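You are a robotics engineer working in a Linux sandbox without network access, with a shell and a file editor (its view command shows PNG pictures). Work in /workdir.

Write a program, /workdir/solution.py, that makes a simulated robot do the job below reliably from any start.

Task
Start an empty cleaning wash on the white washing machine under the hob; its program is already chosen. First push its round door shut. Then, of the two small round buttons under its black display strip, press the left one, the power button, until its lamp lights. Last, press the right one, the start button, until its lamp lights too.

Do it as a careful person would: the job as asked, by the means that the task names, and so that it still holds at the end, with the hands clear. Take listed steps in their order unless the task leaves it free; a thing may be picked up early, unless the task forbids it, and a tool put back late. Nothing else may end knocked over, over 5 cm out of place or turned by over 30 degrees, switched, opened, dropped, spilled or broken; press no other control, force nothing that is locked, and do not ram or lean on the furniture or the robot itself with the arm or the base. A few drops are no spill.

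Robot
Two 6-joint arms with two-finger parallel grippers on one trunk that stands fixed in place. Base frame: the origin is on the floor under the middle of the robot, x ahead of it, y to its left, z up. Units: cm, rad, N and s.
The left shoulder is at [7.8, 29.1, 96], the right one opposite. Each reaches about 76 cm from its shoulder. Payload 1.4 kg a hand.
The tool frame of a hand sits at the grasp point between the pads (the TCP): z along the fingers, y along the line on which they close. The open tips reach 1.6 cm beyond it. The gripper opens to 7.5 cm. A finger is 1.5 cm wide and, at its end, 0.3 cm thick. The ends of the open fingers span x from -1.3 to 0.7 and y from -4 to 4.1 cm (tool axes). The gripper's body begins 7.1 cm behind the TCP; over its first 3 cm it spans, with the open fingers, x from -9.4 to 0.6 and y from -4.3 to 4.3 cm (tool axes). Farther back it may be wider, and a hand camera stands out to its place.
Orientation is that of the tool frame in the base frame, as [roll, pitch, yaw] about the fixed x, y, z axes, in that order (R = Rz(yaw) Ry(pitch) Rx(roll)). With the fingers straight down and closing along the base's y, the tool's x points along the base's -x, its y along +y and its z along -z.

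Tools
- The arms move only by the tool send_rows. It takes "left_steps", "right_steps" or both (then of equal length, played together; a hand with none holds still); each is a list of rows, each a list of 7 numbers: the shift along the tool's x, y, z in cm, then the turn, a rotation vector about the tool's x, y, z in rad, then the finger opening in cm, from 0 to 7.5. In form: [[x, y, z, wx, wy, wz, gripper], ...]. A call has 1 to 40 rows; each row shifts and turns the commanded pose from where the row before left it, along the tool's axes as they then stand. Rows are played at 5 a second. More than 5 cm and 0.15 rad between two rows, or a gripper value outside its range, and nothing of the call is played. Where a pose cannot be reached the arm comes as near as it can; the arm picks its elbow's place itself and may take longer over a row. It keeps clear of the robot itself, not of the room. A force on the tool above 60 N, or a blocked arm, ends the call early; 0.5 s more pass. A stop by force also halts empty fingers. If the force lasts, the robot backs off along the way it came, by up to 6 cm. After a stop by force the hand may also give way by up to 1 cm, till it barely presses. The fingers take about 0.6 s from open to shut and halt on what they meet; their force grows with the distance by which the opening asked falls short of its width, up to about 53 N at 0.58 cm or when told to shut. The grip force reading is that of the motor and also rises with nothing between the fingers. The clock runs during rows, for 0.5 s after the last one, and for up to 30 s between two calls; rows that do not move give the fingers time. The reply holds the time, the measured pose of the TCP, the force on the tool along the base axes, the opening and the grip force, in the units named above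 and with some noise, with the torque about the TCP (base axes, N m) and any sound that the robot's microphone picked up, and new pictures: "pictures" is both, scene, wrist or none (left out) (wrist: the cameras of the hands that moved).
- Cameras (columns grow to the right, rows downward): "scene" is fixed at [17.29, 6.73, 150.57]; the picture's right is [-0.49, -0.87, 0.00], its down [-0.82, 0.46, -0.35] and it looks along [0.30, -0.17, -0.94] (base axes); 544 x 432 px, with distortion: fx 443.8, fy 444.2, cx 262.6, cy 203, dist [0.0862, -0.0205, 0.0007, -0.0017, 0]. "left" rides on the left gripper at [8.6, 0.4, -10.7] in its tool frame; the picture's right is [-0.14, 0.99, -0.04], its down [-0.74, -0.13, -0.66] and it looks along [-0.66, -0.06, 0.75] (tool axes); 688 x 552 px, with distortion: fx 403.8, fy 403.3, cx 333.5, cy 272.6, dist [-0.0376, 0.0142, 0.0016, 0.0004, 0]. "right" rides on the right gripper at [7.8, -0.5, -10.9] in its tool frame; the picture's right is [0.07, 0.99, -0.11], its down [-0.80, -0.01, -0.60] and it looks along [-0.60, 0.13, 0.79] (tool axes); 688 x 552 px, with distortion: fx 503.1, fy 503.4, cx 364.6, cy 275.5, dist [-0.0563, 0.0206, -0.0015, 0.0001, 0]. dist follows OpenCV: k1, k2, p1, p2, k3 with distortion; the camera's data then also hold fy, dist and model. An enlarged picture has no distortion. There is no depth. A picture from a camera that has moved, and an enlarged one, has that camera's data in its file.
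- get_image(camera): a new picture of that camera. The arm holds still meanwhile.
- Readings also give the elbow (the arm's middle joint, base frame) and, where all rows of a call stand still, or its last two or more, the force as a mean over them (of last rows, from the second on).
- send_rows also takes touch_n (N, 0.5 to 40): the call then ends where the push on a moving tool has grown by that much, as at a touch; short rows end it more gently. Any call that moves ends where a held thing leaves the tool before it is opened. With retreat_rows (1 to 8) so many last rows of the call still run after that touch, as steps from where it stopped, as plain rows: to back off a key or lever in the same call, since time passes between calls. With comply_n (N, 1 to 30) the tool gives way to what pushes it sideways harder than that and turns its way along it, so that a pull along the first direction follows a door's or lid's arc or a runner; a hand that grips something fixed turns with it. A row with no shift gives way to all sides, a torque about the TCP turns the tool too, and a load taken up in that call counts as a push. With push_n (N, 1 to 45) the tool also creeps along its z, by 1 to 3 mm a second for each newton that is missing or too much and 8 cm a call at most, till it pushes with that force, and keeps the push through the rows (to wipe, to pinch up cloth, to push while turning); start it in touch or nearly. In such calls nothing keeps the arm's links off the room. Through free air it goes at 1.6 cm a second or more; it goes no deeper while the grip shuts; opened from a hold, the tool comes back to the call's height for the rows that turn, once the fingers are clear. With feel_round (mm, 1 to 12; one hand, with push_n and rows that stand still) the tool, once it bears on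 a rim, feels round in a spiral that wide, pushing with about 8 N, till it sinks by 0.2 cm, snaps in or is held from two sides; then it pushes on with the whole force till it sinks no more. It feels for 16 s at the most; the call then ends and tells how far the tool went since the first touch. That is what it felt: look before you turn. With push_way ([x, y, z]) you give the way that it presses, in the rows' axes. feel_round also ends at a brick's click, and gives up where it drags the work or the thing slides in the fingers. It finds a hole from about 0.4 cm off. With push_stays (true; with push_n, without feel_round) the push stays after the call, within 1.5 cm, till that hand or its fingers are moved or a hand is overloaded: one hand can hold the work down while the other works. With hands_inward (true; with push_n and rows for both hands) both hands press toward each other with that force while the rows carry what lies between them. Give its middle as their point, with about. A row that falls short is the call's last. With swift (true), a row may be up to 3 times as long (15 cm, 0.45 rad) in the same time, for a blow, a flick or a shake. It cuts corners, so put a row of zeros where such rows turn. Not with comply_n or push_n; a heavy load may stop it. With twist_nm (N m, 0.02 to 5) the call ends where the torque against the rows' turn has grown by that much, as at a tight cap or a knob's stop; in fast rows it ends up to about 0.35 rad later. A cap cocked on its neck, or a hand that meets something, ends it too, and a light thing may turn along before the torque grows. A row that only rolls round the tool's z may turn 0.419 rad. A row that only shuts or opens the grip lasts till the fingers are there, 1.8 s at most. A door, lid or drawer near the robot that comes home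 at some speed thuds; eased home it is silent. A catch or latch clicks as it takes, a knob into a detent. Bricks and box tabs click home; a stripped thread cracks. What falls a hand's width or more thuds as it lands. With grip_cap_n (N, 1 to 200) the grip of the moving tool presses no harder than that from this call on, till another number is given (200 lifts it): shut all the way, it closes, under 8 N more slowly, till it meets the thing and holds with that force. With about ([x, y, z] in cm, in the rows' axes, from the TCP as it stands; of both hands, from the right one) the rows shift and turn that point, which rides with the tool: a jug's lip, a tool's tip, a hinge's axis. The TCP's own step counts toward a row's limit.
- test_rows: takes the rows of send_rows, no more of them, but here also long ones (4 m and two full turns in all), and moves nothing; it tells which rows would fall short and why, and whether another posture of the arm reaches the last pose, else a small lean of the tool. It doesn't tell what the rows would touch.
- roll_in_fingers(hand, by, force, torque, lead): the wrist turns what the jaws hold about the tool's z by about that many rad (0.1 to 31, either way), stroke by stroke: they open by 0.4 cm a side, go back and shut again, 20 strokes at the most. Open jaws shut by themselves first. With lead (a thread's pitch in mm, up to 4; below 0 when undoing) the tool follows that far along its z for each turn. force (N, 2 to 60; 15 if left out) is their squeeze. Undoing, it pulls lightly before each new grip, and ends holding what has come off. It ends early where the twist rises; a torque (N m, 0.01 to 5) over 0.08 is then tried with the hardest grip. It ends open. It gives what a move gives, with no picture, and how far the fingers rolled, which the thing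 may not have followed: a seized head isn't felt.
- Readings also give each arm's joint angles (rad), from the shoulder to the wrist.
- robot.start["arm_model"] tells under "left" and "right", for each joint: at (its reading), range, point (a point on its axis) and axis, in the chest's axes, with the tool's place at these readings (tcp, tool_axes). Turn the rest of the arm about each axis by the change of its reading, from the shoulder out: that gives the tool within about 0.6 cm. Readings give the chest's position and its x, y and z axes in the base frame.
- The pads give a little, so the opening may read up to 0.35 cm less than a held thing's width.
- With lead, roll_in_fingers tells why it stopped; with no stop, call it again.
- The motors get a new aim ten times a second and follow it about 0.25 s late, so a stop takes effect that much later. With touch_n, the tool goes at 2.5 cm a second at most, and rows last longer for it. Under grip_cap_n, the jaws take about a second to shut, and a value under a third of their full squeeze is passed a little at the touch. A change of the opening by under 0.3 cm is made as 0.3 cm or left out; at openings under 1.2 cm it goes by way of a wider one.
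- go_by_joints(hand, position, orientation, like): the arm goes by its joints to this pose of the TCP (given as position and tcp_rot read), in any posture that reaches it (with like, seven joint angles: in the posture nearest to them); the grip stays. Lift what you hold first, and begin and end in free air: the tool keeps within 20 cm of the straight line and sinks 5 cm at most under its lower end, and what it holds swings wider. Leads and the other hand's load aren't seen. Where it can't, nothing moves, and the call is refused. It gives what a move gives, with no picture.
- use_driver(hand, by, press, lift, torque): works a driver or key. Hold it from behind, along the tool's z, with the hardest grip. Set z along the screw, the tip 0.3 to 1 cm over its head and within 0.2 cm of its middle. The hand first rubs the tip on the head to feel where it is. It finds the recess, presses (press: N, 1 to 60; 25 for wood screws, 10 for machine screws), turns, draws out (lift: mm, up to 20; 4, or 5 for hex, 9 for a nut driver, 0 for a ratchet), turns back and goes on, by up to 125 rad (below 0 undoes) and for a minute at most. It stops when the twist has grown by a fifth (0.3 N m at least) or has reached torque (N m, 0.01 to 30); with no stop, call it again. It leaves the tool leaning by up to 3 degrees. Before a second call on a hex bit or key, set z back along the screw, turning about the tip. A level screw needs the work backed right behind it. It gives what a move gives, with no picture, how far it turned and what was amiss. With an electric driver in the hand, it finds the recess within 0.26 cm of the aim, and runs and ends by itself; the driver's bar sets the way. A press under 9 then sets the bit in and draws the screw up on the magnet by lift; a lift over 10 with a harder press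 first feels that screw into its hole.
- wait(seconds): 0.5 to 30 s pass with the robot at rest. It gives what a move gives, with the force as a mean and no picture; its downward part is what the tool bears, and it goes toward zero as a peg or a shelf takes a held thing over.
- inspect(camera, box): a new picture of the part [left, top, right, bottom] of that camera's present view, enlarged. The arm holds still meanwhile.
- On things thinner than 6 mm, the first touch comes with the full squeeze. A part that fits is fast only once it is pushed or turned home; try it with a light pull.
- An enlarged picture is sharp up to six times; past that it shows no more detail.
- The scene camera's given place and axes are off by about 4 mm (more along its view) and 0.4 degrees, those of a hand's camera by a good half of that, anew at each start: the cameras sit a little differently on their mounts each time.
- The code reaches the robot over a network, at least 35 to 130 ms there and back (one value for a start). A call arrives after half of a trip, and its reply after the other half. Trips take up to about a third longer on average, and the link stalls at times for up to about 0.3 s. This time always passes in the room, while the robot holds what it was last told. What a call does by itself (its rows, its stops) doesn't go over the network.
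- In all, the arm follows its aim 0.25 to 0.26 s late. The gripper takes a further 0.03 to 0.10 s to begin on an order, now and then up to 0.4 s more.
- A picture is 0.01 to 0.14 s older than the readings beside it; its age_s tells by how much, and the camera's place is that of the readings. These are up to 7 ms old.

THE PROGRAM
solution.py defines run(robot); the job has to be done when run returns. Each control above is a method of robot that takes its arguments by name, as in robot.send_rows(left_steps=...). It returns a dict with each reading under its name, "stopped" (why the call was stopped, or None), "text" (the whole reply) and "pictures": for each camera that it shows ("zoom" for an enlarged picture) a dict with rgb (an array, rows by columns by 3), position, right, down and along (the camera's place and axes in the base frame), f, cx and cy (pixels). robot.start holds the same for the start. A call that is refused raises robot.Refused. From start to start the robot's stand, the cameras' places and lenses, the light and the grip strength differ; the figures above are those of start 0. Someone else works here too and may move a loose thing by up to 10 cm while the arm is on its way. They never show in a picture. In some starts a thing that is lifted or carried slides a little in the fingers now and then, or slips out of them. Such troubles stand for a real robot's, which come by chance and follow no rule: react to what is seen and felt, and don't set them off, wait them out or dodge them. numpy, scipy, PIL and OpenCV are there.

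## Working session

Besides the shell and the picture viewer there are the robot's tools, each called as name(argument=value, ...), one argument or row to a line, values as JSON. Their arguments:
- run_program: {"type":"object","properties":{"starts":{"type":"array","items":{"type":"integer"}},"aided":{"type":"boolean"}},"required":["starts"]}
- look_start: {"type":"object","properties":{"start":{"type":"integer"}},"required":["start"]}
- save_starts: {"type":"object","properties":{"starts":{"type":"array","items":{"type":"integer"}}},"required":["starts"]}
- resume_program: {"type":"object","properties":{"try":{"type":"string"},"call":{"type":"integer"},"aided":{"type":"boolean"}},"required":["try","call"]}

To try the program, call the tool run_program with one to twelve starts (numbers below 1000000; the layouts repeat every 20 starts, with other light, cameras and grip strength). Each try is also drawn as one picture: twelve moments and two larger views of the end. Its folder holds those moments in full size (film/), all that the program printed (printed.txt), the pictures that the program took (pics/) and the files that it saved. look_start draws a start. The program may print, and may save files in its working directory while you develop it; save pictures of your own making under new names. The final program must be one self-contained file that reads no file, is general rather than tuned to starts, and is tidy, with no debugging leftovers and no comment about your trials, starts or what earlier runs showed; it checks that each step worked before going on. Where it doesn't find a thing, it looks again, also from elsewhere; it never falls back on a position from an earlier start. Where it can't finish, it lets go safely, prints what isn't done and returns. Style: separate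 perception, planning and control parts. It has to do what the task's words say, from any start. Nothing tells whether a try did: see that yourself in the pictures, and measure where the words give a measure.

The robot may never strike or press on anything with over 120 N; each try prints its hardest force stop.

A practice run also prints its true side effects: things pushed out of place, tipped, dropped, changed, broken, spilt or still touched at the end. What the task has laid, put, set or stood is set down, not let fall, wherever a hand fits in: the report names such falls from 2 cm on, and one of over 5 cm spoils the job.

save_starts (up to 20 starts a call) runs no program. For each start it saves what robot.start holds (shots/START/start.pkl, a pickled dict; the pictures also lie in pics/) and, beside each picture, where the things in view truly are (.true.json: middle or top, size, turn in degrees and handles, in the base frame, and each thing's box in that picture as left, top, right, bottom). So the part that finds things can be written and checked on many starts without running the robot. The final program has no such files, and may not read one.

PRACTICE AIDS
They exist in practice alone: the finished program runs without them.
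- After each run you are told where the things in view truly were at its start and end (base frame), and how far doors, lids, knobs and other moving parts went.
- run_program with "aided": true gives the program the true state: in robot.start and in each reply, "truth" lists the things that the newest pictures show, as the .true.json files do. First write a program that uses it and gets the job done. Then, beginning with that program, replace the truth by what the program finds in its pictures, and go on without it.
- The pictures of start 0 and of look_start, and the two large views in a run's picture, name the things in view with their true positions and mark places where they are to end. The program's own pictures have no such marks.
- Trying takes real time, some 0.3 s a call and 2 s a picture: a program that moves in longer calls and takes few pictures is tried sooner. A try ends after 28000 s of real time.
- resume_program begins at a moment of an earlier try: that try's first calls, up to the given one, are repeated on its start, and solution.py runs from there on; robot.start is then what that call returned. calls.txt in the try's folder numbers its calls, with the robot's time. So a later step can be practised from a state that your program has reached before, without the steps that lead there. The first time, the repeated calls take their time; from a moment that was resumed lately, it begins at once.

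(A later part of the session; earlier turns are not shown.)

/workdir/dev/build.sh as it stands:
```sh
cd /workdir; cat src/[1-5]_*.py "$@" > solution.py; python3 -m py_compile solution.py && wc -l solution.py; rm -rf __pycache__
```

```bash
cd /workdir && cat src/3_planning.py src/4_control.py
```

```text
# ======================================================================================
# Planning
# ======================================================================================
# A pose is the place of the shut fingers' tip together with the tool's axes.

JOINT_STIFFNESS = np.array([8e3, 8e3, 8e3, 8e3, 1e3, 1e3, 1e3])     # N cm / rad
HAND_SPHERES = np.array([[-8.4, -3.5, -8.1, 1], [-8.4, 3.5, -8.1, 1],   # x, y, z, radius
                         [-0.4, -3.5, -8.1, 1], [-0.4, 3.5, -8.1, 1],
                         [-4.4, 0.0, -13.0, 6], [8.5, 0.0, -11.5, 3]])
LINK_RADIUS = 4.0
SHOULDER_PLATE = ([4, 0, 85], [11, 43, 3])                          # middle, half size
FRICTION_ANGLE = deg(12)    # a push may lean this far from the normal without slipping
AJAR_ANGLE = deg(5)         # the door is swung this far, and then latched with a fresh aim
AIM_ABOVE = 0.3             # the fingers' flat end lies below the corner that is aimed
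STAND_OFF = 6.0             # the tip waits this far in front of what it will push
MAX_GIVE = 22.0             # an arm that trails its command much farther counts as blocked


def tool_axes(azimuth, dip):
    """Fingers toward that azimuth and that far below level, with the camera underneath."""
    azimuth, dip = np.broadcast_arrays(azimuth, dip)
    z = np.stack([np.cos(azimuth) * np.cos(dip), np.sin(azimuth) * np.cos(dip), -np.sin(dip)], -1)
    y = np.stack([-np.sin(azimuth), np.cos(azimuth), 0 * azimuth], -1)
    return np.stack([np.cross(y, z), y, z], -1)


class Kinematics:
    """One arm's geometry. All methods work on stacks of postures or poses."""

    def __init__(self, start, side):
        model = start["arm_model"][side]
        chest, chest_axes = np.array(start["chest position"]), np.array(start["chest axes"])
        self.side = side
        self.home = np.array(model["at"])
        self.low, self.high = np.array(model["range"]).T
        self.points = chest + np.array(model["point"]) @ chest_axes
        self.directions = np.array(model["axis"]) @ chest_axes
        self.tool = Rotation.from_matrix((model["tool_axes"] @ chest_axes).T).as_matrix()
        self.tip = chest + model["tcp"] @ chest_axes + self.tool @ FINGERTIP
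        self.shoulder = self.points[1]

    def forward(self, joints):
        """Tip, tool axes, and a point on and the direction of each joint's axis."""
        turn, shift = np.tile(np.eye(3), (len(joints), 1, 1)), np.zeros((len(joints), 3))
        points, directions = [], []
        for point, direction, angle in zip(self.points, self.directions, (joints - self.home).T):
            points.append(turn @ point + shift)
            directions.append(turn @ direction)
            turn = turn @ rotation(np.outer(angle, direction))
            shift = points[-1] - turn @ point
        return turn @ self.tip + shift, turn @ self.tool, np.stack(points, 1), np.stack(directions, 1)

    def poses(self, joints):
        return list(zip(*self.forward(joints)[:2]))

    def inverse(self, tips, tools):
        """Postures for the poses, and whether each one reaches its pose."""
        joints = np.tile(self.home, (len(tips), 1))
        for _ in range(30):
            tip, tool, points, directions = self.forward(joints)
            error = np.hstack([tips - tip, 20 * rotation_vector(tools @ tool.mT)])
            jacobian = np.dstack([np.cross(directions, tip[:, None] - points), 20 * directions]).mT
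            damped = jacobian @ jacobian.mT + np.eye(6)
            step = (jacobian.mT @ np.linalg.solve(damped, error[..., None]))[..., 0]
            step /= np.maximum(1, np.abs(step).max(1, keepdims=True) / 0.35)
            joints = np.clip(joints + step, self.low, self.high)
        return joints, length(error) < 0.1

    def slack(self, joints):
        """Angle left before a joint's end, a straight elbow or a folded wrist."""
        _, _, points, _ = self.forward(joints)
        to_ends = np.minimum(joints - self.low, self.high - joints)
        to_ends[:, 5] -= 0.12
        upper_arm, forearm = unit(points[:, 3] - points[:, 1]), unit(points[:, 4] - points[:, 3])
        bend = np.arccos(np.clip(np.sum(upper_arm * forearm, 1), -1, 1))
        return np.minimum(to_ends[:, self.high > self.low].min(1), bend - 0.2)

    def pushing(self, joints, normal, force):
        """The command that makes the soft joints push with that force from these postures.

        The push leans toward the hand's own line as far as friction allows, to spare the wrist.
        """
        tip, _, points, directions = self.forward(joints)
        hand = unit(tip - points[:, 5])
        sideways = across(hand, normal)
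        lean = np.minimum(np.arcsin(length(sideways)), FRICTION_ANGLE)
        push = np.reshape(force, (-1, 1)) * (normal + np.tan(lean)[:, None] * unit(sideways))
        torque = np.sum(np.cross(directions, tip[:, None] - points) * push[:, None], 2)
        return joints + torque / JOINT_STIFFNESS


def gap_to_room(washer, points):
    """Distance to the robot's shoulder plate, the kitchen's fronts, the dial and the door."""
    plate = gap_to_box(points, *SHOULDER_PLATE)
    if washer is None:
        return plate
    own = washer.to_own(points)
    return np.min([plate, -own[..., 0], gap_to_box(own, *DIAL), washer.gap_to_door(points)], 0)


def clearance(kinematics, washer, joints):
    """Room around the arm and the hand's body, and room around the fingertip."""
    tip, tool, points, _ = kinematics.forward(joints)
    spheres = tip[:, None] + (HAND_SPHERES[:, :3] - FINGERTIP) @ tool.mT
    hand = gap_to_room(washer, spheres) - HAND_SPHERES[:, 3]
    links = gap_to_room(washer, points[:, 3:6]) - LINK_RADIUS
    return np.minimum(hand.min(1), links.min(1)), gap_to_room(washer, tip)


def plan_routes(kinematics, washer, start, goal):
    """A few ways through free air from one posture to another, the best first.

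    They differ in which joints move early and which late.
    """
    timing = np.array(list(product((1, 0.5, 2), repeat=5)))[:, [0, 1, 1, 2, 3, 4, 4]]
    routes = start + (goal - start) * np.linspace(0, 1, 15)[:, None] ** timing[:, None]
    postures = routes.reshape(-1, 7)
    room = np.minimum(*clearance(kinematics, washer, postures)).reshape(routes.shape[:2])
    tips = kinematics.forward(postures)[0].reshape(len(routes), -1, 3)
    cost = length(np.diff(tips, axis=1)).sum(1) + np.sum(np.maximum(7 - room, 0) ** 2, 1)
    free = room.min(1) > min(3.0, room[0, 0] - 0.5, room[0, -1] - 0.5)
    return [kinematics.poses(routes[i, 1:]) for i in np.argsort(cost) if free[i]][:9:3]


@dataclass
class Track:
    """Places on a surface that the tip is to push in turn, and the force needed at the last."""
    points: np.ndarray
    normals: np.ndarray
    washers: list                   # the machine as it will be at each point
    force: float
    tilts: tuple = (0.0,)           # how much steeper the hand may begin than it ends


@dataclass
class Push:
    """How one arm follows a track: first posture in front of it, last the hardest command."""
    side: str
    track: Track
    postures: np.ndarray
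    cost: float


def door_tracks(washer, angles, spots, handle_force, tilts=(0.0,)):
    """Tracks of spots on the door's white ring, given as angles up from its handle."""
    washers = [replace(washer, door=angle) for angle in angles]
    normals = np.array([each.door_axes[:, 0] for each in washers])
    tracks = []
    for above_handle in spots:
        spot = [-DOOR_FACE, -RING_MIDDLE * np.cos(above_handle), RING_MIDDLE * np.sin(above_handle)]
        leverage = (DOOR_MIDDLE + RING_MIDDLE) / (DOOR_MIDDLE - spot[1])
        points = np.array([each.door_to_base(spot) for each in washers])
        tracks.append(Track(points, normals, washers, handle_force * leverage, tilts))
    return tracks


def swing_tracks(washer):
    """The light push that brings the door to just before its catch."""
    angles = np.linspace(washer.door, AJAR_ANGLE, 5)
    return door_tracks(washer, angles, deg([36, 52, 70]), 8.0, tilts=deg([0, 20, 40]))


def latch_tracks(washer, handle_force):
    """The hard push through the catch, with a reserve of reach."""
    angles = [max(washer.door, CATCH_ANGLE), CATCH_ANGLE, -deg(2)]
    return door_tracks(washer, angles, deg([32, 40, 50]), handle_force)


def button_tracks(washer, name):
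    """From the button's face to a little behind the panel, as a reserve of reach."""
    points = washer.to_base([[depth, BUTTONS[name], AIM_ABOVE] for depth in (-BUTTON_HEIGHT, 0.7)])
    return [Track(points, np.tile(washer.axes[:, 0], (2, 1)), [washer] * 2, 20.0)]


def plan_pushes(kinematics, track):
    """Some slants of the hand, the best first, with which this arm can follow the track."""
    points = np.vstack([track.points[0] - STAND_OFF * track.normals[0], track.points])
    normals = np.vstack([track.normals[0], track.normals])
    slants = np.array(list(product(np.linspace(0, 0.6, 7), deg(np.arange(5, 41, 5)), track.tilts)))
    ease, dip, tilt = slants.T[..., None]
    facing, outward = bearing(normals), bearing(points - kinematics.shoulder)
    still_to_go = np.r_[1, np.linspace(1, 0, len(track.points))]
    tools = tool_axes(facing + ease * (outward - facing), dip + tilt * still_to_go)
    joints, reached = kinematics.inverse(np.tile(points, (len(slants), 1)), tools.reshape(-1, 3, 3))

    def worst(values):
        return values.reshape(len(slants), -1).min(1)

    postures = joints.reshape(len(slants), -1, 7)
    hardest = kinematics.pushing(postures[:, -1], normals[-1], track.force)
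    room = np.min([clearance(kinematics, washer, postures[:, i])[0]
                   for i, washer in enumerate(track.washers[:1] + track.washers)], 0)
    slack = np.minimum(worst(kinematics.slack(joints)), kinematics.slack(hardest))
    off_normal = np.arccos(dot(tools[..., 2], normals)).mean(1)
    give = length(kinematics.forward(hardest)[0] - points[-1])
    wrist_bend = length((hardest - postures[:, -1])[:, 4:])
    cost = (2 * wrist_bend + give / 25 + off_normal + track.force / 50
            + 5 * np.maximum(0.2 - slack, 0) + 0.3 * np.maximum(3 - room, 0))
    usable = worst(reached) & (slack > 0.03) & (room > 1.2) & (give < MAX_GIVE)
    return [Push(kinematics.side, track, np.vstack([postures[i], hardest[i]]), cost[i])
            for i in np.argsort(cost) if usable[i]][:16:3]


def mirrored(side, x, y, z, azimuth, dip):
    """A pose given for the left hand (angles in degrees), for either hand."""
    sign = 1 if side == "left" else -1
    return np.array([x, sign * y, z], float), tool_axes(sign * deg(azimuth), deg(dip))


def rest_pose(side):
    """Drawn back above the robot's own shoulder plate."""
    return mirrored(side, 30, 26, 105, -10, 72)


def search_poses():
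    """Hands close to the robot, with the cameras looking out at the height of a control panel."""
    looks = [("left", -50, 42), ("left", -20, 42), ("right", -20, 50), ("left", -80, 42),
             ("left", -45, 55), ("right", -50, 45), ("right", 10, 55), ("left", 10, 45)]
    return [(side, mirrored(side, 33, 16, 97, azimuth, dip)) for side, azimuth, dip in looks]


def plan_looks(kinematics, joints, camera, washer, tips, needed, wanted):
    """Postures, the best first, from which the camera shows these points beside the fingers."""
    slants = np.array(list(product(deg(np.arange(-40, 41, 8)), deg(np.arange(10, 101, 5)))))
    tips, (aside, dip) = np.repeat(tips, len(slants), 0), np.tile(slants, (len(tips), 1)).T
    tools = tool_axes(bearing((needed.mean(0) + wanted.mean(0)) / 2 - tips) + aside, dip)
    score = (np.minimum(camera.margins(needed, tips, tools).min(1), 40)
             * (0.25 + np.minimum(camera.margins(wanted, tips, tools) / 25, 1).mean(1)))
    postures, reached = kinematics.inverse(tips, tools)
    room = np.minimum(*clearance(kinematics, washer, postures))
    usable = reached & (kinematics.slack(postures) > 0.03) & (room > 4)
    return [postures[i] for i in np.argsort(length(postures - joints) - score) if usable[i]][:8]


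def survey_looks(kinematics, joints, camera, washer, attempt):
    """Looks at the whole front from close to the robot; from another place at each attempt."""
    sign = 1 if kinematics.side == "left" else -1
    tips = np.array(list(product([27, 32], [sign * (17, 26, 12)[attempt % 3]], [97, 103, 109])), float)
    wanted = DRAWING.placed(washer)[np.isin(DRAWING.names, ["ring", "label"]), 0]
    return plan_looks(kinematics, joints, camera, washer, tips, washer.to_base(corners(STRIP)), wanted)


def panel_looks(kinematics, joints, camera, washer, attempt):
    """Looks at the display and the lamp from nearby; from another place at each attempt."""
    tips = washer.to_base(list(product([-10 - 3 * attempt], [-2, -8], [4, 9])))
    needed = washer.to_base(np.vstack([corners(DIGITS), corners(LAMP)]))
    return plan_looks(kinematics, joints, camera, washer, tips, needed, washer.to_base(corners(STRIP)))


# ======================================================================================
# Control
# ======================================================================================

class Arm:
    """Moves one arm with its fingers shut, and keeps track of the pose that it was told."""

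    def __init__(self, robot, side):
        self.robot, self.side = robot, side
        self.kinematics = Kinematics(robot.start, side)
        self.reading = robot.start
        self.aim = self.pose
        self.camera = View(robot.start["pictures"][side], *self.pose)
        self.clicked = False

    @property
    def pose(self):
        tool = Rotation.from_euler("xyz", self.reading[f"{self.side}_tcp_rot"]).as_matrix()
        return self.reading[f"{self.side}_position"] + tool @ FINGERTIP, tool

    @property
    def tip(self):
        return self.pose[0]

    @property
    def joints(self):
        return np.array(self.reading[f"{self.side}_joint angles"])

    def look(self):
        return View(self.robot.get_image(camera=self.side)["pictures"][self.side], *self.pose)

    def _rows(self, poses, step, turn):
        rows = []
        for (tip, tool), (next_tip, next_tool) in zip([self.aim] + poses, poses):
            shift = next_tip - tip - (next_tool - tool) @ FINGERTIP
            twist = rotation_vector(tool.T @ next_tool)
            count = int(max(length(shift) / step, length(twist) / turn)) + 1
            for i in range(count):
                along_tool = shift @ tool @ rotation(twist * i / count)
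                rows.append([*(np.r_[along_tool, twist] / count).tolist(), 0.0])
        return rows

    def can_follow(self, poses):
        try:
            reply = self.robot.test_rows(**{f"{self.side}_steps": self._rows(poses, 50.0, 1.0)})
        except self.robot.Refused:
            return False
        return "would fall short" not in reply["text"]

    def follow(self, poses, step, settle=0):
        """Go through the poses, so many cm a row. A move that is cut short is Trouble."""
        rows = self._rows(poses, step, 0.1) + [[0.0] * 7] * settle
        for first in range(0, len(rows), 40):
            self.reading = self.robot.send_rows(**{f"{self.side}_steps": rows[first:first + 40]})
            self.clicked |= "click" in str(self.reading.get("heard"))
            if self.reading["stopped"] or "out of reach" in self.reading["text"]:
                self.aim = self.pose
                raise Trouble(self.reading["stopped"] or f"the {self.side} hand fell short")
        self.aim = poses[-1]

    def take_posture(self, washer, posture, then=()):
        """Go to a posture through free air, if the poses in `then` are in reach from there."""
        for route in plan_routes(self.kinematics, washer, self.joints, posture):
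            if self.can_follow(route + list(then)):
                self.follow(route, step=3.0, settle=2)
                return True
        return False

    def go_to(self, washer, pose):
        """Go to a pose through free air; False if no way leads there."""
        if length(pose[0] - self.aim[0]) < 0.2 and np.allclose(pose[1], self.aim[1], atol=0.02):
            return True
        postures, reached = self.kinematics.inverse(pose[0][None], pose[1][None])
        return reached[0] and self.take_posture(washer, postures[0])

    def shift(self, by, step=0.6):
        self.follow([(self.aim[0] + by, self.aim[1])], step, settle=1)

    def close_in(self, point, normal, gap):
        """Bring the tip to that gap in front of a point, making up for the joints' lag."""
        self.shift(point - gap * normal - self.tip)

    def press(self, point, normal, beyond, force):
        """Press on a point until something clicks, with that force at most. True if it did."""
        self.clicked = False
        self.close_in(point, normal, 1.2)
        self._touch(point, normal, beyond)
        self._bear_down(normal, np.arange(8, force + 1, 4))
        return self.clicked

    def _touch(self, point, normal, beyond):
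        """Creep toward a point until a click, or until the tip stays behind its command."""
        free_lag = (self.aim[0] - self.tip) @ normal
        while not self.clicked and (self.aim[0] - self.tip) @ normal < free_lag + 0.45:
            if (self.tip - point) @ normal > beyond:
                raise Trouble("the fingertip met nothing")
            correction = np.clip(0.5 * across(point - self.tip, normal), -0.15, 0.15)
            self.shift(0.25 * normal + correction)

    def _bear_down(self, normal, forces):
        """Push harder and harder until a click, a slip or the end of the arm's range."""
        first_touch = self.tip
        for force in forces:
            if self.clicked or length(across(self.tip - first_touch, normal)) > 2.0:
                return
            command, = self.kinematics.poses(self.kinematics.pushing(self.joints[None], normal, force))
            if length(command[0] - self.tip) > MAX_GIVE or not self.can_follow([command]):
                return
            if (command[0] - self.aim[0]) @ normal > 0:
                self.follow([command], step=0.7, settle=2)

    def back_off(self, normal, waiting_pose):
        """Take the load off the joints, leave the surface squarely and return to that pose."""
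        tip, tool = self.pose
        self.follow([(tip, tool), (tip - 2.0 * normal, tool), waiting_pose], step=1.0, settle=2)
```

```bash
cd /workdir && cat src/5_job.py; cat dev/spy.py; cat dev/ed.py
```

```text
# ======================================================================================
# The job
# ======================================================================================

ATTEMPTS = 4


class Job:
    def __init__(self, robot):
        self.robot = robot
        self.arms = {side: Arm(robot, side) for side in ("right", "left")}
        self.working_arm = self.arms["left"]
        self.washer = None
        self.catch_heard = False

    # Moving

    def draw_back(self, but=None):
        for arm in self.arms.values():
            if arm is not but:
                arm.go_to(self.washer, rest_pose(arm.side))

    def hand_over_to(self, side):
        self.working_arm = self.arms[side]
        self.draw_back(but=self.working_arm)
        return self.working_arm

    def working_arm_first(self):
        return sorted(self.arms.values(), key=lambda arm: arm is not self.working_arm)

    def approach(self, tracks, attempt):
        """Bring the best placed arm before one of the tracks; at every second attempt the other."""
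        pushes = sorted((push for arm in self.arms.values() for track in tracks
                         for push in plan_pushes(arm.kinematics, track)), key=lambda push: push.cost)
        if attempt % 2:
            pushes = sorted(pushes, key=lambda push: push.side == pushes[0].side)
        for push in pushes:
            arm = self.hand_over_to(push.side)
            if arm.take_posture(self.washer, push.postures[0], arm.kinematics.poses(push.postures[1:])):
                return arm, push
        raise Trouble("neither arm reaches it")

    # Looking

    def look(self, arm, planner, washer, attempt):
        for posture in planner(arm.kinematics, arm.joints, arm.camera, washer, attempt):
            if arm.take_posture(washer, posture):
                return arm.look()
        return None

    def find_machine(self):
        for arm in self.arms.values():
            arm.follow([rest_pose(arm.side)], step=3.0)
        for side, pose in search_poses():
            arm = self.hand_over_to(side)
            guess = find_washer(arm.look()) if arm.go_to(None, pose) else None
            if guess and self.survey(replace(guess, door=deg(20))):
                return
        raise Trouble("the washing machine was not found")

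    def survey(self, guess):
        """Measure the machine and its door with both hands' cameras. True if that worked."""
        for attempt in range(3):
            views = [self.look(arm, survey_looks, guess, attempt) for arm in self.working_arm_first()]
            washer = any(views) and measure_washer([view for view in views if view], guess)
            if washer:
                self.washer = washer
                return True
        return False

    def door_angle(self):
        if not self.survey(self.washer):
            raise Trouble("the door is not in view")
        return self.washer.door

    def look_at_panel(self):
        for arm, attempt in product(self.working_arm_first(), range(2)):
            view = self.look(self.hand_over_to(arm.side), panel_looks, self.washer, attempt)
            if view and locate_hand(view, self.washer, "strip") and shows_display(view, self.washer):
                return view
        raise Trouble("the display is not in view")

    def take_aim(self, arm, part, normal):
        """A view of that part of the machine which tells where the fingertip really is."""
        for _ in range(3):
            view = arm.look()
            if locate_hand(view, self.washer, part):
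                return view
            arm.shift(-1.5 * normal)
        raise Trouble(f"the {part} is not where it was seen")

    # The steps and their checks

    def shut_door(self, attempt):
        if self.washer.door > 2 * AJAR_ANGLE:
            self.swing_door(attempt)
            if self.door_angle() > 2 * AJAR_ANGLE:
                raise Trouble("the door did not swing to")
        self.latch_door(attempt)

    def swing_door(self, attempt):
        arm, push = self.approach(swing_tracks(self.washer), attempt)
        offset = self.take_aim(arm, "ring", push.track.normals[0]).error[:3]
        poses = [(tip - offset, tool) for tip, tool in arm.kinematics.poses(push.postures[1:-1])]
        try:
            arm.follow(poses, step=1.0)
            self.washer = push.track.washers[-1]
        finally:
            arm.shift(-STAND_OFF * push.track.normals[-1], step=1.5)

    def latch_door(self, attempt):
        arm, push = self.approach(latch_tracks(self.washer, 30 if attempt % 2 else 42), attempt)
        normal, waiting_pose = push.track.normals[1], arm.aim
        door, catch, _ = push.track.points - self.take_aim(arm, "ring", normal).error[:3]
        try:
            arm.close_in(door, normal, 2.5)
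            self.catch_heard = arm.press(catch, normal, beyond=4.0, force=52)
        finally:
            arm.back_off(normal, waiting_pose)

    def door_is_shut(self):
        return self.door_angle() < CATCH_ANGLE * (0.8 if self.catch_heard else 0.3)

    def press_button(self, name, attempt):
        arm, push = self.approach(button_tracks(self.washer, name), attempt)
        normal, button, waiting_pose = push.track.normals[0], push.track.points[0], arm.aim
        view = self.take_aim(arm, "strip", normal)
        try:
            for gap in (3.5, 2.2):
                arm.close_in(button - view.error[:3], normal, gap)
            closer = arm.look().following(view)
            if locate_hand(closer, self.washer, "strip"):
                view = closer
            arm.press(button - view.error[:3], normal, beyond=1.5, force=16 + 8 * attempt)
            self.robot.wait(seconds=0.5 + attempt)
        finally:
            arm.back_off(normal, waiting_pose)

    def power_is_on(self):
        return lamp_is_lit(self.look_at_panel(), self.washer)

    def wash_is_running(self):
        """A running wash counts its time down on the display."""
        first = self.look_at_panel()
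        for _ in range(4):
            self.robot.wait(seconds=2.5)
            if digits_differ(first, self.working_arm.look().following(first), self.washer):
                return True
        return False

    def carry_out(self, step, has_worked):
        """A second press undoes the first, so a step is only repeated if it is seen to have failed."""
        for attempt in range(ATTEMPTS):
            try:
                step(attempt)
            except (Trouble, self.robot.Refused) as trouble:
                print(f"Attempt broken off: {trouble}.")
            if has_worked():
                return
        raise Trouble(f"no success in {ATTEMPTS} attempts")


def run(robot):
    job = Job(robot)
    to_do = {"shut the door": (job.shut_door, job.door_is_shut),
             "switch the power on": (partial(job.press_button, "power"), job.power_is_on),
             "start the wash": (partial(job.press_button, "start"), job.wash_is_running)}
    try:
        job.find_machine()
        for name in list(to_do):
            job.carry_out(*to_do[name])
            del to_do[name]
        print("The door is shut, the power lamp is lit and the display is counting down.")
    except (Trouble, robot.Refused) as trouble:
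        print(f"Not done: {', '.join(to_do)} ({trouble}).")
    try:
        job.draw_back()
    except (Trouble, robot.Refused) as trouble:
        print(f"The hands are not fully drawn back ({trouble}).")


import pickle,time
LOG=[]; TAG=['']; OUT=open('out.txt','w'); SPY=[None]
np.set_printoptions(precision=2,suppress=True,linewidth=200)
def note(*a): print(*a,file=OUT,flush=True)
def tr(r): return {t['name']:t for t in r.get('truth') or []}
class Spy:
    def __init__(s,r): s.r=r; s.start=r.start; s.Refused=r.Refused; LOG.append(('start',r.start)); s.T=tr(r.start); s.job=None; SPY[0]=s
    def __getattr__(s,n):
        def f(**kw):
            r=getattr(s.r,n)(**kw); s.T.update(tr(r))
            if n!='test_rows': LOG.append((TAG[0],r))
            elif 'fall short' in r['text']: note('   test:',r['text'][:130])
            if n=='send_rows':
                h='left' if 'left_steps' in kw else 'right'; W=s.job.washer or Washer(np.zeros(3),0.); R=Rotation.from_euler('xyz',r[h+'_tcp_rot']).as_matrix()
                note(TAG[0],h,r['time'],W.to_own(r[h+'_position']+R@FINGERTIP),'F',(r.get(h+'_mean force',r[h+'_force'])@W.axes).round(),r.get('heard') or '',r['stopped'] or '',[s.T.get('washing machine '+x,{}).get('now') for x in ('door','power button','start button')] if s.T else '')
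            return r
        return f
def tagged(cls,name):
    g=getattr(cls,name)
    def f(self,*a,**k):
        old=TAG[0]; TAG[0]=name+('_'+a[0] if a and isinstance(a[0],str) else '')
        if cls is Job: SPY[0].job=self
        try: r=g(self,*a,**k)
        finally: TAG[0]=old
        if r is not None: note('*',name,r)
        return r
    setattr(cls,name,f)
for n in 'find_machine survey swing_door latch_door press_button power_is_on wash_is_running door_is_shut'.split(): tagged(Job,n)
for n in '_touch _bear_down'.split(): tagged(Arm,n)
def verr(v): return np.r_[v.error[:3],np.degrees(v.error[3:])]
def wtxt(W): return W and f'{W.origin} yaw {np.degrees(W.yaw):.1f} door {np.degrees(W.door):.2f} scale {W.scale:.3f}'
def logged(name,txt):
    g=globals()[name]
    def f(*a):
        r=g(*a); note('*',name,*txt(r,*a)); return r
    globals()[name]=f
logged('find_washer',lambda r,v:(wtxt(r),))
logged('measure_washer',lambda r,V,g:(wtxt(r),*[(verr(v),[round(float(support(v,r,n,1)),2) for n in ('strip','ring')]) for v in V if r]))
logged('locate_hand',lambda r,v,W,p:(TAG[0],r,verr(v),round(support(v,W,p,1),2)))
_run=run
def run(robot):
    try: _run(Spy(robot))
    finally: pickle.dump(LOG,open('log.pkl','wb'))
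def sub(f,*pairs):
    s=open(f).read()
    for a,b in pairs:
        assert s.count(a)==1,(f,a,s.count(a)); s=s.replace(a,b)
    open(f,'w').write(s)
def between(f,a,b,new):
    s=open(f).read(); i=s.index(a); j=s.index(b,i) if b else len(s); open(f,'w').write(s[:i]+new+s[j:])
M,P,L,C,J=('/workdir/src/'+n for n in ('1_model.py','2_perception.py','3_planning.py','4_control.py','5_job.py'))
```

```bash
cd /workdir && sh dev/build.sh dev/spy.py
```

```text
1059 solution.py
```

run_program(
  starts=[2,22,4,5],
  aided=true,
)

```text
start 2: the program ran to its end; ended at 183 s after 108 calls; force stops 0; side effects: none; picture: runs/013_start2/film.png
truly, at the start (base frame, cm): washing machine door middle [45.7, 20.3, 43.4], turned to 30.0 degrees (shut 0.0, open 130.0); washing machine power button middle [57.8, 2.8, 75.3], slid to -0.0 (shut 0.0, open 0.2); washing machine start button middle [57.8, -7.7, 75.3], slid to -0.0 (shut 0.0, open 0.2); washing machine program dial middle [56.9, 18.3, 76.9], turned to 90.0 degrees (shut 0.0, open 315.0); seaside fridge magnet middle [65.1, -27.7, 65.2], turned -90.0 degrees
truly, at the end (base frame, cm): washing machine door middle [57.7, 17.6, 43.4], turned to 0.0 degrees (shut 0.0, open 130.0); washing machine power button middle [57.8, 2.8, 75.3], slid to -0.0 (shut 0.0, open 0.2); washing machine start button middle [57.8, -7.7, 75.3], slid to -0.0 (shut 0.0, open 0.2); washing machine program dial middle [56.9, 18.3, 76.9], turned to 90.0 degrees (shut 0.0, open 315.0)
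truly, parts that move: washing machine door turns from 0 (shut) to 130 (open) degrees: 30 at the start, -0 to 30 on the way, 0 at the end; washing machine power button slides from 0 (shut) to 2 (open) mm: -0 at the start, -0 to 1.2 on the way, -0 at the end; washing machine start button slides from 0 (shut) to 2 (open) mm: -0 at the start, -0 to 1.2 on the way, -0 at the end; washing machine program dial turns from 0 (shut) to 315 (open) degrees: 90 at the start, 90 to 90 on the way, 90 at the end; washing machine soap drawer slides from 0 (shut) to 200 (open) mm: 0 at the start, 0 to 0 on the way, 0 at the end; gas hob front left knob turns from 0 (shut) to 160 (open) degrees: 0 at the start, 0 to 0 on the way, 0 at the end; washing machine drum turns from 0 (shut) to 120 (open) degrees: 0 at the start, 0 to 0 on the way, 0 at the end; microwave door turns from 0 (shut) to 95 (open) degrees: 0 at the start, 0 to 0 on the way, 0 at the end
The door is shut, the power lamp is lit and the display is counting down.

start 22: the program ran to its end; ended at 281 s after 162 calls; force stops 0; side effects: none; picture: runs/013_start22/film.png
truly, at the start (base frame, cm): washing machine door middle [45.7, 20.3, 43.4], turned to 30.0 degrees (shut 0.0, open 130.0); washing machine power button middle [57.8, 2.8, 75.3], slid to -0.0 (shut 0.0, open 0.2); washing machine start button middle [57.8, -7.7, 75.3], slid to -0.0 (shut 0.0, open 0.2); washing machine program dial middle [56.9, 18.3, 76.9], turned to 90.0 degrees (shut 0.0, open 315.0); seaside fridge magnet middle [65.1, -27.7, 65.2], turned -90.0 degrees; washing machine soap drawer middle [66.0, 36.4, 76.2], slid to 0.0 (shut 0.0, open 20.0)
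truly, at the end (base frame, cm): washing machine door middle [57.7, 17.6, 43.4], turned to 0.0 degrees (shut 0.0, open 130.0); washing machine power button middle [57.8, 2.8, 75.3], slid to -0.0 (shut 0.0, open 0.2); washing machine start button middle [57.8, -7.7, 75.3], slid to -0.0 (shut 0.0, open 0.2); washing machine program dial middle [56.9, 18.3, 76.9], turned to 90.0 degrees (shut 0.0, open 315.0)
truly, parts that move: washing machine door turns from 0 (shut) to 130 (open) degrees: 30 at the start, -0 to 30 on the way, 0 at the end; washing machine power button slides from 0 (shut) to 2 (open) mm: -0 at the start, -0 to 0.8 on the way, -0 at the end; washing machine start button slides from 0 (shut) to 2 (open) mm: -0 at the start, -0 to 1 on the way, -0 at the end; washing machine program dial turns from 0 (shut) to 315 (open) degrees: 90 at the start, 90 to 90 on the way, 90 at the end; washing machine soap drawer slides from 0 (shut) to 200 (open) mm: 0 at the start, 0 to 0 on the way, 0 at the end; microwave door turns from 0 (shut) to 95 (open) degrees: 0 at the start, 0 to 0 on the way, 0 at the end; washing machine drum turns from 0 (shut) to 120 (open) degrees: 0 at the start, 0 to 0 on the way, 0 at the end; gas hob front left knob turns from 0 (shut) to 160 (open) degrees: 0 at the start, 0 to 0 on the way, 0 at the end
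The door is shut, the power lamp is lit and the display is counting down.

start 4: the program ran to its end; ended at 237 s after 141 calls; force stops 0; side effects: none; picture: runs/013_start4/film.png
truly, at the start (base frame, cm): washing machine door middle [56.3, 7.8, 44.1], turned to 30.0 degrees (shut 0.0, open 130.0); washing machine power button middle [55.0, -13.4, 76.0], slid to -0.0 (shut 0.0, open 0.2); washing machine start button middle [48.5, -21.7, 76.0], slid to -0.0 (shut 0.0, open 0.2); quilted pot grip middle [60.6, -29.7, 92.8]; microwave door middle [47.4, -52.0, 105.4], turned to 0.0 degrees (shut 0.0, open 95.0); seaside fridge magnet middle [41.9, -42.0, 65.9], turned -128.0 degrees; gas hob front left knob middle [68.8, -24.3, 92.9], turned to 0.0 degrees (shut 0.0, open 160.0); washing machine program dial middle [63.9, -0.8, 77.6], turned to 90.0 degrees (shut 0.0, open 315.0)
truly, at the end (base frame, cm): washing machine door middle [64.1, -1.8, 44.1], turned to 0.0 degrees (shut 0.0, open 130.0); washing machine power button middle [55.0, -13.4, 76.0], slid to -0.0 (shut 0.0, open 0.2); washing machine start button middle [48.5, -21.7, 76.0], slid to -0.0 (shut 0.0, open 0.2); microwave door middle [47.4, -52.0, 105.4], turned to 0.0 degrees (shut 0.0, open 95.0); quilted pot grip middle [60.6, -29.7, 92.8]; gas hob front left knob middle [68.8, -24.3, 92.9], turned to 0.0 degrees (shut 0.0, open 160.0); microwave power dial middle [33.0, -67.9, 110.6], turned to 180.0 degrees (shut 0.0, open 180.0); microwave timer dial middle [33.0, -67.9, 100.6], turned to 0.0 degrees (shut 0.0, open 240.0)
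truly, parts that move: washing machine door turns from 0 (shut) to 130 (open) degrees: 30 at the start, -0 to 30 on the way, 0 at the end; washing machine power button slides from 0 (shut) to 2 (open) mm: -0 at the start, -0 to 1 on the way, -0 at the end; washing machine start button slides from 0 (shut) to 2 (open) mm: -0 at the start, -0 to 1.4 on the way, -0 at the end; microwave door turns from 0 (shut) to 95 (open) degrees: 0 at the start, 0 to 0 on the way, 0 at the end; gas hob front left knob turns from 0 (shut) to 160 (open) degrees: 0 at the start, 0 to 0 on the way, 0 at the end; washing machine program dial turns from 0 (shut) to 315 (open) degrees: 90 at the start, 90 to 90 on the way, 90 at the end; microwave power dial turns from 0 (shut) to 180 (open) degrees: 180 at the start, 180 to 180 on the way, 180 at the end; microwave timer dial turns from 0 (shut) to 240 (open) degrees: 0 at the start, 0 to 0 on the way, 0 at the end
The door is shut, the power lamp is lit and the display is counting down.

start 5: the program ran to its end; ended at 169 s after 105 calls; force stops 0; side effects: none; picture: runs/013_start5/film.png
truly, at the start (base frame, cm): washing machine door middle [55.3, 6.5, 44.5], turned to 30.0 degrees (shut 0.0, open 130.0); washing machine power button middle [53.0, -14.6, 76.4], slid to -0.0 (shut 0.0, open 0.2); washing machine start button middle [46.1, -22.6, 76.4], slid to -0.0 (shut 0.0, open 0.2); quilted pot grip middle [57.8, -31.1, 93.2]; microwave door middle [43.6, -52.8, 105.8], turned to 0.0 degrees (shut 0.0, open 95.0); gas hob front left knob middle [66.3, -26.2, 93.3], turned to 0.0 degrees (shut 0.0, open 160.0); seaside fridge magnet middle [38.6, -42.5, 66.3], turned -131.0 degrees; washing machine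 program dial middle [62.5, -2.4, 78.0], turned to 90.0 degrees (shut 0.0, open 315.0)
truly, at the end (base frame, cm): washing machine door middle [62.7, -3.4, 44.5], turned to 0.0 degrees (shut 0.0, open 130.0); washing machine power button middle [53.0, -14.6, 76.4], slid to -0.0 (shut 0.0, open 0.2); washing machine start button middle [46.1, -22.6, 76.4], slid to -0.0 (shut 0.0, open 0.2); microwave door middle [43.6, -52.8, 105.8], turned to 0.0 degrees (shut 0.0, open 95.0); quilted pot grip middle [57.8, -31.1, 93.2]; gas hob front left knob middle [66.3, -26.2, 93.3], turned to 0.0 degrees (shut 0.0, open 160.0); seaside fridge magnet middle [38.6, -42.5, 66.3], turned -131.0 degrees
truly, parts that move: washing machine door turns from 0 (shut) to 130 (open) degrees: 30 at the start, -0 to 30 on the way, 0 at the end; washing machine power button slides from 0 (shut) to 2 (open) mm: -0 at the start, -0 to 1.8 on the way, -0 at the end; washing machine start button slides from 0 (shut) to 2 (open) mm: -0 at the start, -0 to 1.2 on the way, -0 at the end; microwave door turns from 0 (shut) to 95 (open) degrees: 0 at the start, 0 to 0 on the way, 0 at the end; gas hob front left knob turns from 0 (shut) to 160 (open) degrees: 0 at the start, 0 to 0 on the way, 0 at the end; washing machine program dial turns from 0 (shut) to 315 (open) degrees: 90 at the start, 90 to 90 on the way, 90 at the end; microwave power dial turns from 0 (shut) to 180 (open) degrees: 180 at the start, 180 to 180 on the way, 180 at the end; microwave timer dial turns from 0 (shut) to 240 (open) degrees: 0 at the start, 0 to 0 on the way, 0 at the end
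The door is shut, the power lamp is lit and the display is counting down.
```

```bash
cd /workdir && cat runs/013_start22/out.txt | cut -c1-220; cat runs/013_start22/printed.txt
```

```text
find_machine right 2.2 [ 30.13 -25.82 104.79] F [-1.  2. -3.]   [30.0, -0.0, -0.0]
find_machine left 4.2 [ 30.19  25.87 104.8 ] F [ 1. -2.  1.]   [30.0, -0.0, -0.0]
find_machine left 8.2 [33.12 16.12 96.99] F [3. 0. 2.]   [30.0, -0.0, -0.0]
* find_washer [58.27  3.04 76.31] yaw 2.3 door 0.00 scale 1.000
survey left 12.9 [ 26.91  16.95 102.89] F [-3.  2. -3.]   [30.0, -0.0, -0.0]
survey right 17.3 [ 26.93 -17.14 102.92] F [-1. -1. -2.]   [30.0, -0.0, -0.0]
* measure_washer None
survey left 23.3 [27.12 26.06 97.  ] F [ 3. -1.  2.]   [30.0, -0.0, -0.0]
survey right 27.7 [ 31.98 -26.05  97.25] F [-1.  1.  1.]   [30.0, -0.0, -0.0]
* measure_washer None
survey left 34.9 [ 26.88  11.96 102.95] F [-2.  4. -4.]   [30.0, -0.0, -0.0]
survey right 39.1 [ 26.85 -12.11 102.82] F [-3. -3. -3.]   [30.0, -0.0, -0.0]
* measure_washer None
* survey False
find_machine right 45.4 [ 29.86 -25.97 104.96] F [2. 1. 3.]   [30.0, -0.0, -0.0]
find_machine left 49.5 [32.93 15.9  97.04] F [ 1. -3.  2.]   [30.0, -0.0, -0.0]
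* find_washer [58.61  3.1  76.36] yaw 2.6 door 0.00 scale 1.000
survey left 55.3 [ 26.99  17.14 102.99] F [-3.  2. -4.]   [30.0, -0.0, -0.0]
survey right 59.6 [ 26.98 -17.27 102.91] F [-2. -2. -3.]   [30.0, -0.0, -0.0]
* measure_washer None
survey left 65.5 [27.1  26.04 97.  ] F [ 3. -1.  2.]   [30.0, -0.0, -0.0]
survey right 69.9 [ 32.02 -26.05  97.24] F [-0.  1.  1.]   [30.0, -0.0, -0.0]
* measure_washer None
survey left 77.0 [ 26.89  12.   102.9 ] F [-1.  3. -3.]   [30.0, -0.0, -0.0]
survey right 81.2 [ 26.92 -12.04 102.95] F [-2. -3. -3.]   [30.0, -0.0, -0.0]
* measure_washer None
* survey False
find_machine left 87.0 [ 30.07  25.98 104.94] F [ 2. -2.  1.]   [30.0, -0.0, -0.0]
find_machine right 91.2 [ 32.85 -15.93  97.11] F [1. 2. 2.]   [30.0, -0.0, -0.0]
* find_washer [57.72  2.89 74.94] yaw 0.6 door -0.00 scale 1.000
survey right 96.1 [ 27.   -17.24 102.98] F [-4. -2. -4.]   [30.0, -0.0, -0.0]
survey left 100.5 [ 27.01  17.18 102.96] F [-2.  2. -2.]   [30.0, -0.0, -0.0]
* measure_washer None
survey right 106.5 [ 32.05 -26.05  97.27] F [-1.  1.  0.]   [30.0, -0.0, -0.0]
survey left 110.8 [32.08 26.03 97.37] F [-0. -1.  2.]   [30.0, -0.0, -0.0]
* measure_washer [57.97  2.88 75.49] yaw 0.5 door 29.93 scale 1.000 (array([ 0.12, -0.04,  0.1 , -2.38, -1.16,  1.05]), [1.0, 0.0]) (array([-0.12,  0.03, -0.1 ,  0.62,  1.97, -2.58]), [1.0, 1.0])
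* survey True
swing_door left 118.2 [-27.8   23.3   29.27] F [ 1. -0. -1.]   [30.0, -0.0, -0.0]
swing_door right 126.9 [-26.97  11.83 -15.86] F [-2. -8.  5.]   [30.0, -0.0, -0.0]
swing_door right 128.1 [-26.76  12.57 -16.  ] F [1. 1. 0.]   [30.0, -0.0, -0.0]
* locate_hand swing_door True [ 0.55 -0.28  0.21 -0.25 -2.6   0.82] 1.0
swing_door right 133.3 [ -7.96   3.77 -16.23] F [-4. -3.  8.]   [6.2, -0.0, -0.0]
swing_door right 134.9 [-14.07   3.62 -17.51] F [ 2.  2. -4.]   [6.2, -0.0, -0.0]
survey right 142.4 [-31.08 -19.5   27.65] F [1. 1. 1.]   [6.2, -0.0, -0.0]
survey left 146.8 [-30.83  14.58  27.63] F [-1.  1. -1.]   [6.2, -0.0, -0.0]
* measure_washer [57.88  2.55 75.55] yaw 0.6 door 6.18 scale 0.998 (array([ 0.16, -0.26,  0.12, -1.84, -2.16,  0.98]), [1.0, 0.89]) (array([-0.16,  0.27, -0.08,  1.88,  1.74, -2.11]), [1.0, 1.0])
* survey True
latch_door left 152.8 [-27.8   23.77  29.51] F [ 4. -1.  4.]   [6.2, -0.0, -0.0]
latch_door right 160.7 [-13.95   3.61 -16.52] F [-1. -2.  6.]   [6.2, -0.0, -0.0]
* locate_hand latch_door False [-0.12 -1.06  0.95 -0.57 -1.07 -0.31] 1.0
latch_door right 162.4 [-15.48   3.64 -16.84] F [ 1. -0.  1.]   [6.2, -0.0, -0.0]
* locate_hand latch_door True [-0.17 -1.03  1.02 -0.56 -0.89 -0.43] 1.0
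latch_door right 165.3 [-10.71   4.38 -17.44] F [-2. -1.  4.]   [6.2, -0.0, -0.0]
latch_door right 167.5 [ -6.87   3.59 -17.92] F [-3. -2.  5.]   [4.8, -0.0, -0.0]
_touch right 168.5 [ -6.7    3.57 -17.89] F [-2. -3.  4.]   [4.6, -0.0, -0.0]
_touch right 169.5 [ -6.4    3.61 -17.97] F [-4. -3.  5.]   [4.1, -0.0, -0.0]
_touch right 170.5 [ -6.09   3.64 -17.98] F [-3. -3.  5.]   [3.7, -0.0, -0.0]
_touch right 171.5 [ -5.93   3.61 -17.98] F [-3. -2.  4.]   [3.4, -0.0, -0.0]
_touch right 172.5 [ -5.73   3.59 -17.99] F [-3. -3.  6.]   [3.1, -0.0, -0.0]
_touch right 173.5 [ -5.49   3.61 -18.01] F [-3. -3.  5.]   [2.6, -0.0, -0.0]
_touch right 174.5 [ -5.3    3.64 -18.02] F [-4. -3.  4.]   [2.5, -0.0, -0.0]
_touch right 175.5 [ -5.26   3.63 -18.04] F [-6. -4.  6.]   [2.4, -0.0, -0.0]
_touch right 176.5 [ -5.16   3.62 -18.04] F [-9. -4.  8.]   [2.3, -0.0, -0.0]
_bear_down right 178.3 [ -5.04   3.42 -17.97] F [-8. -1.  4.]   [2.3, -0.0, -0.0]
_bear_down right 179.9 [ -4.89   3.31 -17.94] F [-8.  2. -1.]   [2.2, -0.0, -0.0]
_bear_down right 181.6 [ -4.69   3.19 -17.95] F [-12.   3.   0.]   [2.0, -0.0, -0.0]
_bear_down right 183.3 [ -4.48   3.1  -17.94] F [-16.   4.   1.]   [1.8, -0.0, -0.0]
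_bear_down right 184.9 [ -4.3    2.97 -17.92] F [-18.   6.  -2.]   [1.6, -0.0, -0.0]
_bear_down right 186.6 [ -3.4    2.8  -17.91] F [-18.   4.   0.] click  [0.2, -0.0, -0.0]
latch_door right 191.6 [-14.34   3.18 -17.68] F [ 2.  1. -5.]   [-0.0, -0.0, -0.0]
survey right 199.6 [-31.22 -19.25  27.37] F [2. 2. 2.]   [-0.0, -0.0, -0.0]
survey left 204.0 [-30.71  15.03  27.49] F [ 0.  1. -0.]   [-0.0, -0.0, -0.0]
* measure_washer [57.91  2.5  75.54] yaw 0.6 door -0.08 scale 0.997 (array([ 0.14, -0.31,  0.12, -1.83, -2.12,  0.88]), [1.0, 1.0]) (array([-0.14,  0.3 , -0.12,  1.82,  1.7 , -2.19]), [1.0, 1.0])
* survey True
* door_is_shut True
press_button_power left 210.3 [-27.81  23.83  29.51] F [ 2. -1.  3.]   [-0.0, -0.0, -0.0]
press_button_power right 217.8 [-6.38 -0.06  0.67] F [-1. -2.  4.]   [-0.0, -0.0, -0.0]
* locate_hand press_button_power True [-0.16 -0.74  0.94 -0.29 -0.55 -0.72] 1.0
press_button_power right 220.2 [-4.03  0.89 -0.21] F [-2. -2.  4.]   [-0.0, -0.0, -0.0]
press_button_power right 221.6 [-2.48  0.68 -0.6 ] F [-2. -2.  3.]   [-0.0, -0.0, -0.0]
* locate_hand press_button_power True [-0.33 -0.45  0.93 -0.15 -0.53 -0.72] 1.0
press_button_power right 223.0 [-1.18  0.43 -0.65] F [-3. -2.  4.]   [-0.0, -0.0, -0.0]
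_touch right 224.0 [-0.93  0.52 -0.62] F [-3. -3.  4.]   [-0.0, -0.0, -0.0]
_touch right 225.0 [-0.72  0.49 -0.53] F [-3. -2.  3.]   [-0.0, -0.0, -0.0]
_touch right 226.0 [-0.51  0.46 -0.73] F [-2. -3.  3.]   [-0.0, -0.0, -0.0]
_touch right 227.0 [-0.21  0.49 -0.66] F [-4. -2.  4.]   [-0.0, -0.0, -0.0]
_touch right 228.0 [ 0.01  0.53 -0.69] F [-3. -2.  3.]   [-0.0, -0.0, -0.0]
_touch right 229.0 [ 0.26  0.41 -0.71] F [-3. -1.  3.]   [-0.0, -0.0, -0.0]
_touch right 229.9 [ 0.34  0.48 -0.71] F [-4. -2.  4.]   [-0.0, -0.0, -0.0]
_touch right 230.9 [ 0.46  0.46 -0.72] F [-7. -5.  6.] click  [-0.0, 0.08, -0.0]
press_button_power right 235.0 [-6.53 -0.39 -0.66] F [ 3.  2. -4.]   [-0.0, -0.0, -0.0]
power_is_on right 239.2 [-10.05  -7.95   8.7 ] F [ 2.  2. -3.]   [-0.0, -0.0, -0.0]
* locate_hand power_is_on True [ 0.01 -0.42  0.53 -0.76 -2.69  0.18] 1.0
* power_is_on True
press_button_start right 243.9 [-28.38 -28.33  29.15] F [-0.  1. -3.]   [-0.0, -0.0, -0.0]
press_button_start left 251.4 [ -6.27 -10.43   0.72] F [-2.  3.  4.]   [-0.0, -0.0, -0.0]
* locate_hand press_button_start True [ 1.29  0.44 -1.02  5.77  2.16  0.26] 1.0
press_button_start left 253.1 [ -5.39 -11.13   1.63] F [-2.  3.  2.]   [-0.0, -0.0, -0.0]
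press_button_start left 254.5 [ -4.07 -10.98   1.35] F [-4.  3.  4.]   [-0.0, -0.0, -0.0]
* locate_hand press_button_start True [ 1.17  0.35 -1.01  5.78  2.03  0.01] 1.0
press_button_start left 256.2 [ -2.85 -10.94   1.28] F [-3.  2.  3.]   [-0.0, -0.0, -0.0]
_touch left 257.2 [ -2.62 -10.88   1.27] F [-3.  4.  4.]   [-0.0, -0.0, -0.0]
_touch left 258.2 [ -2.42 -10.82   1.27] F [-3.  3.  3.]   [-0.0, -0.0, -0.0]
_touch left 259.2 [ -2.16 -10.88   1.4 ] F [-3.  3.  3.]   [-0.0, -0.0, -0.0]
_touch left 260.2 [ -1.87 -10.78   1.42] F [-4.  3.  3.]   [-0.0, -0.0, -0.0]
_touch left 261.1 [ -1.6  -10.84   1.32] F [-3.  3.  4.]   [-0.0, -0.0, -0.0]
_touch left 262.1 [ -1.37 -10.89   1.31] F [-5.  4.  4.]   [-0.0, -0.0, -0.0]
_touch left 263.1 [ -1.29 -10.91   1.3 ] F [-5.  5.  4.]   [-0.0, -0.0, 0.04]
_touch left 264.1 [ -1.19 -10.9    1.29] F [-6.  5.  4.] click  [0.0, -0.0, 0.1]
press_button_start left 267.8 [ -6.53 -10.41  -0.48] F [ 2. -3. -3.]   [0.0, -0.0, -0.0]
wash_is_running left 272.4 [-10.1   -2.03   3.41] F [ 2. -2. -4.]   [0.0, -0.0, -0.0]
* locate_hand wash_is_running True [ 0.54  0.02 -1.01  3.45  2.04 -0.62] 1.0
* wash_is_running True
 left 280.6 [-27.61  23.65  29.  ] F [-0. -0. -3.]   [0.0, -0.0, -0.0]
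The door is shut, the power lamp is lit and the display is counting down.
```

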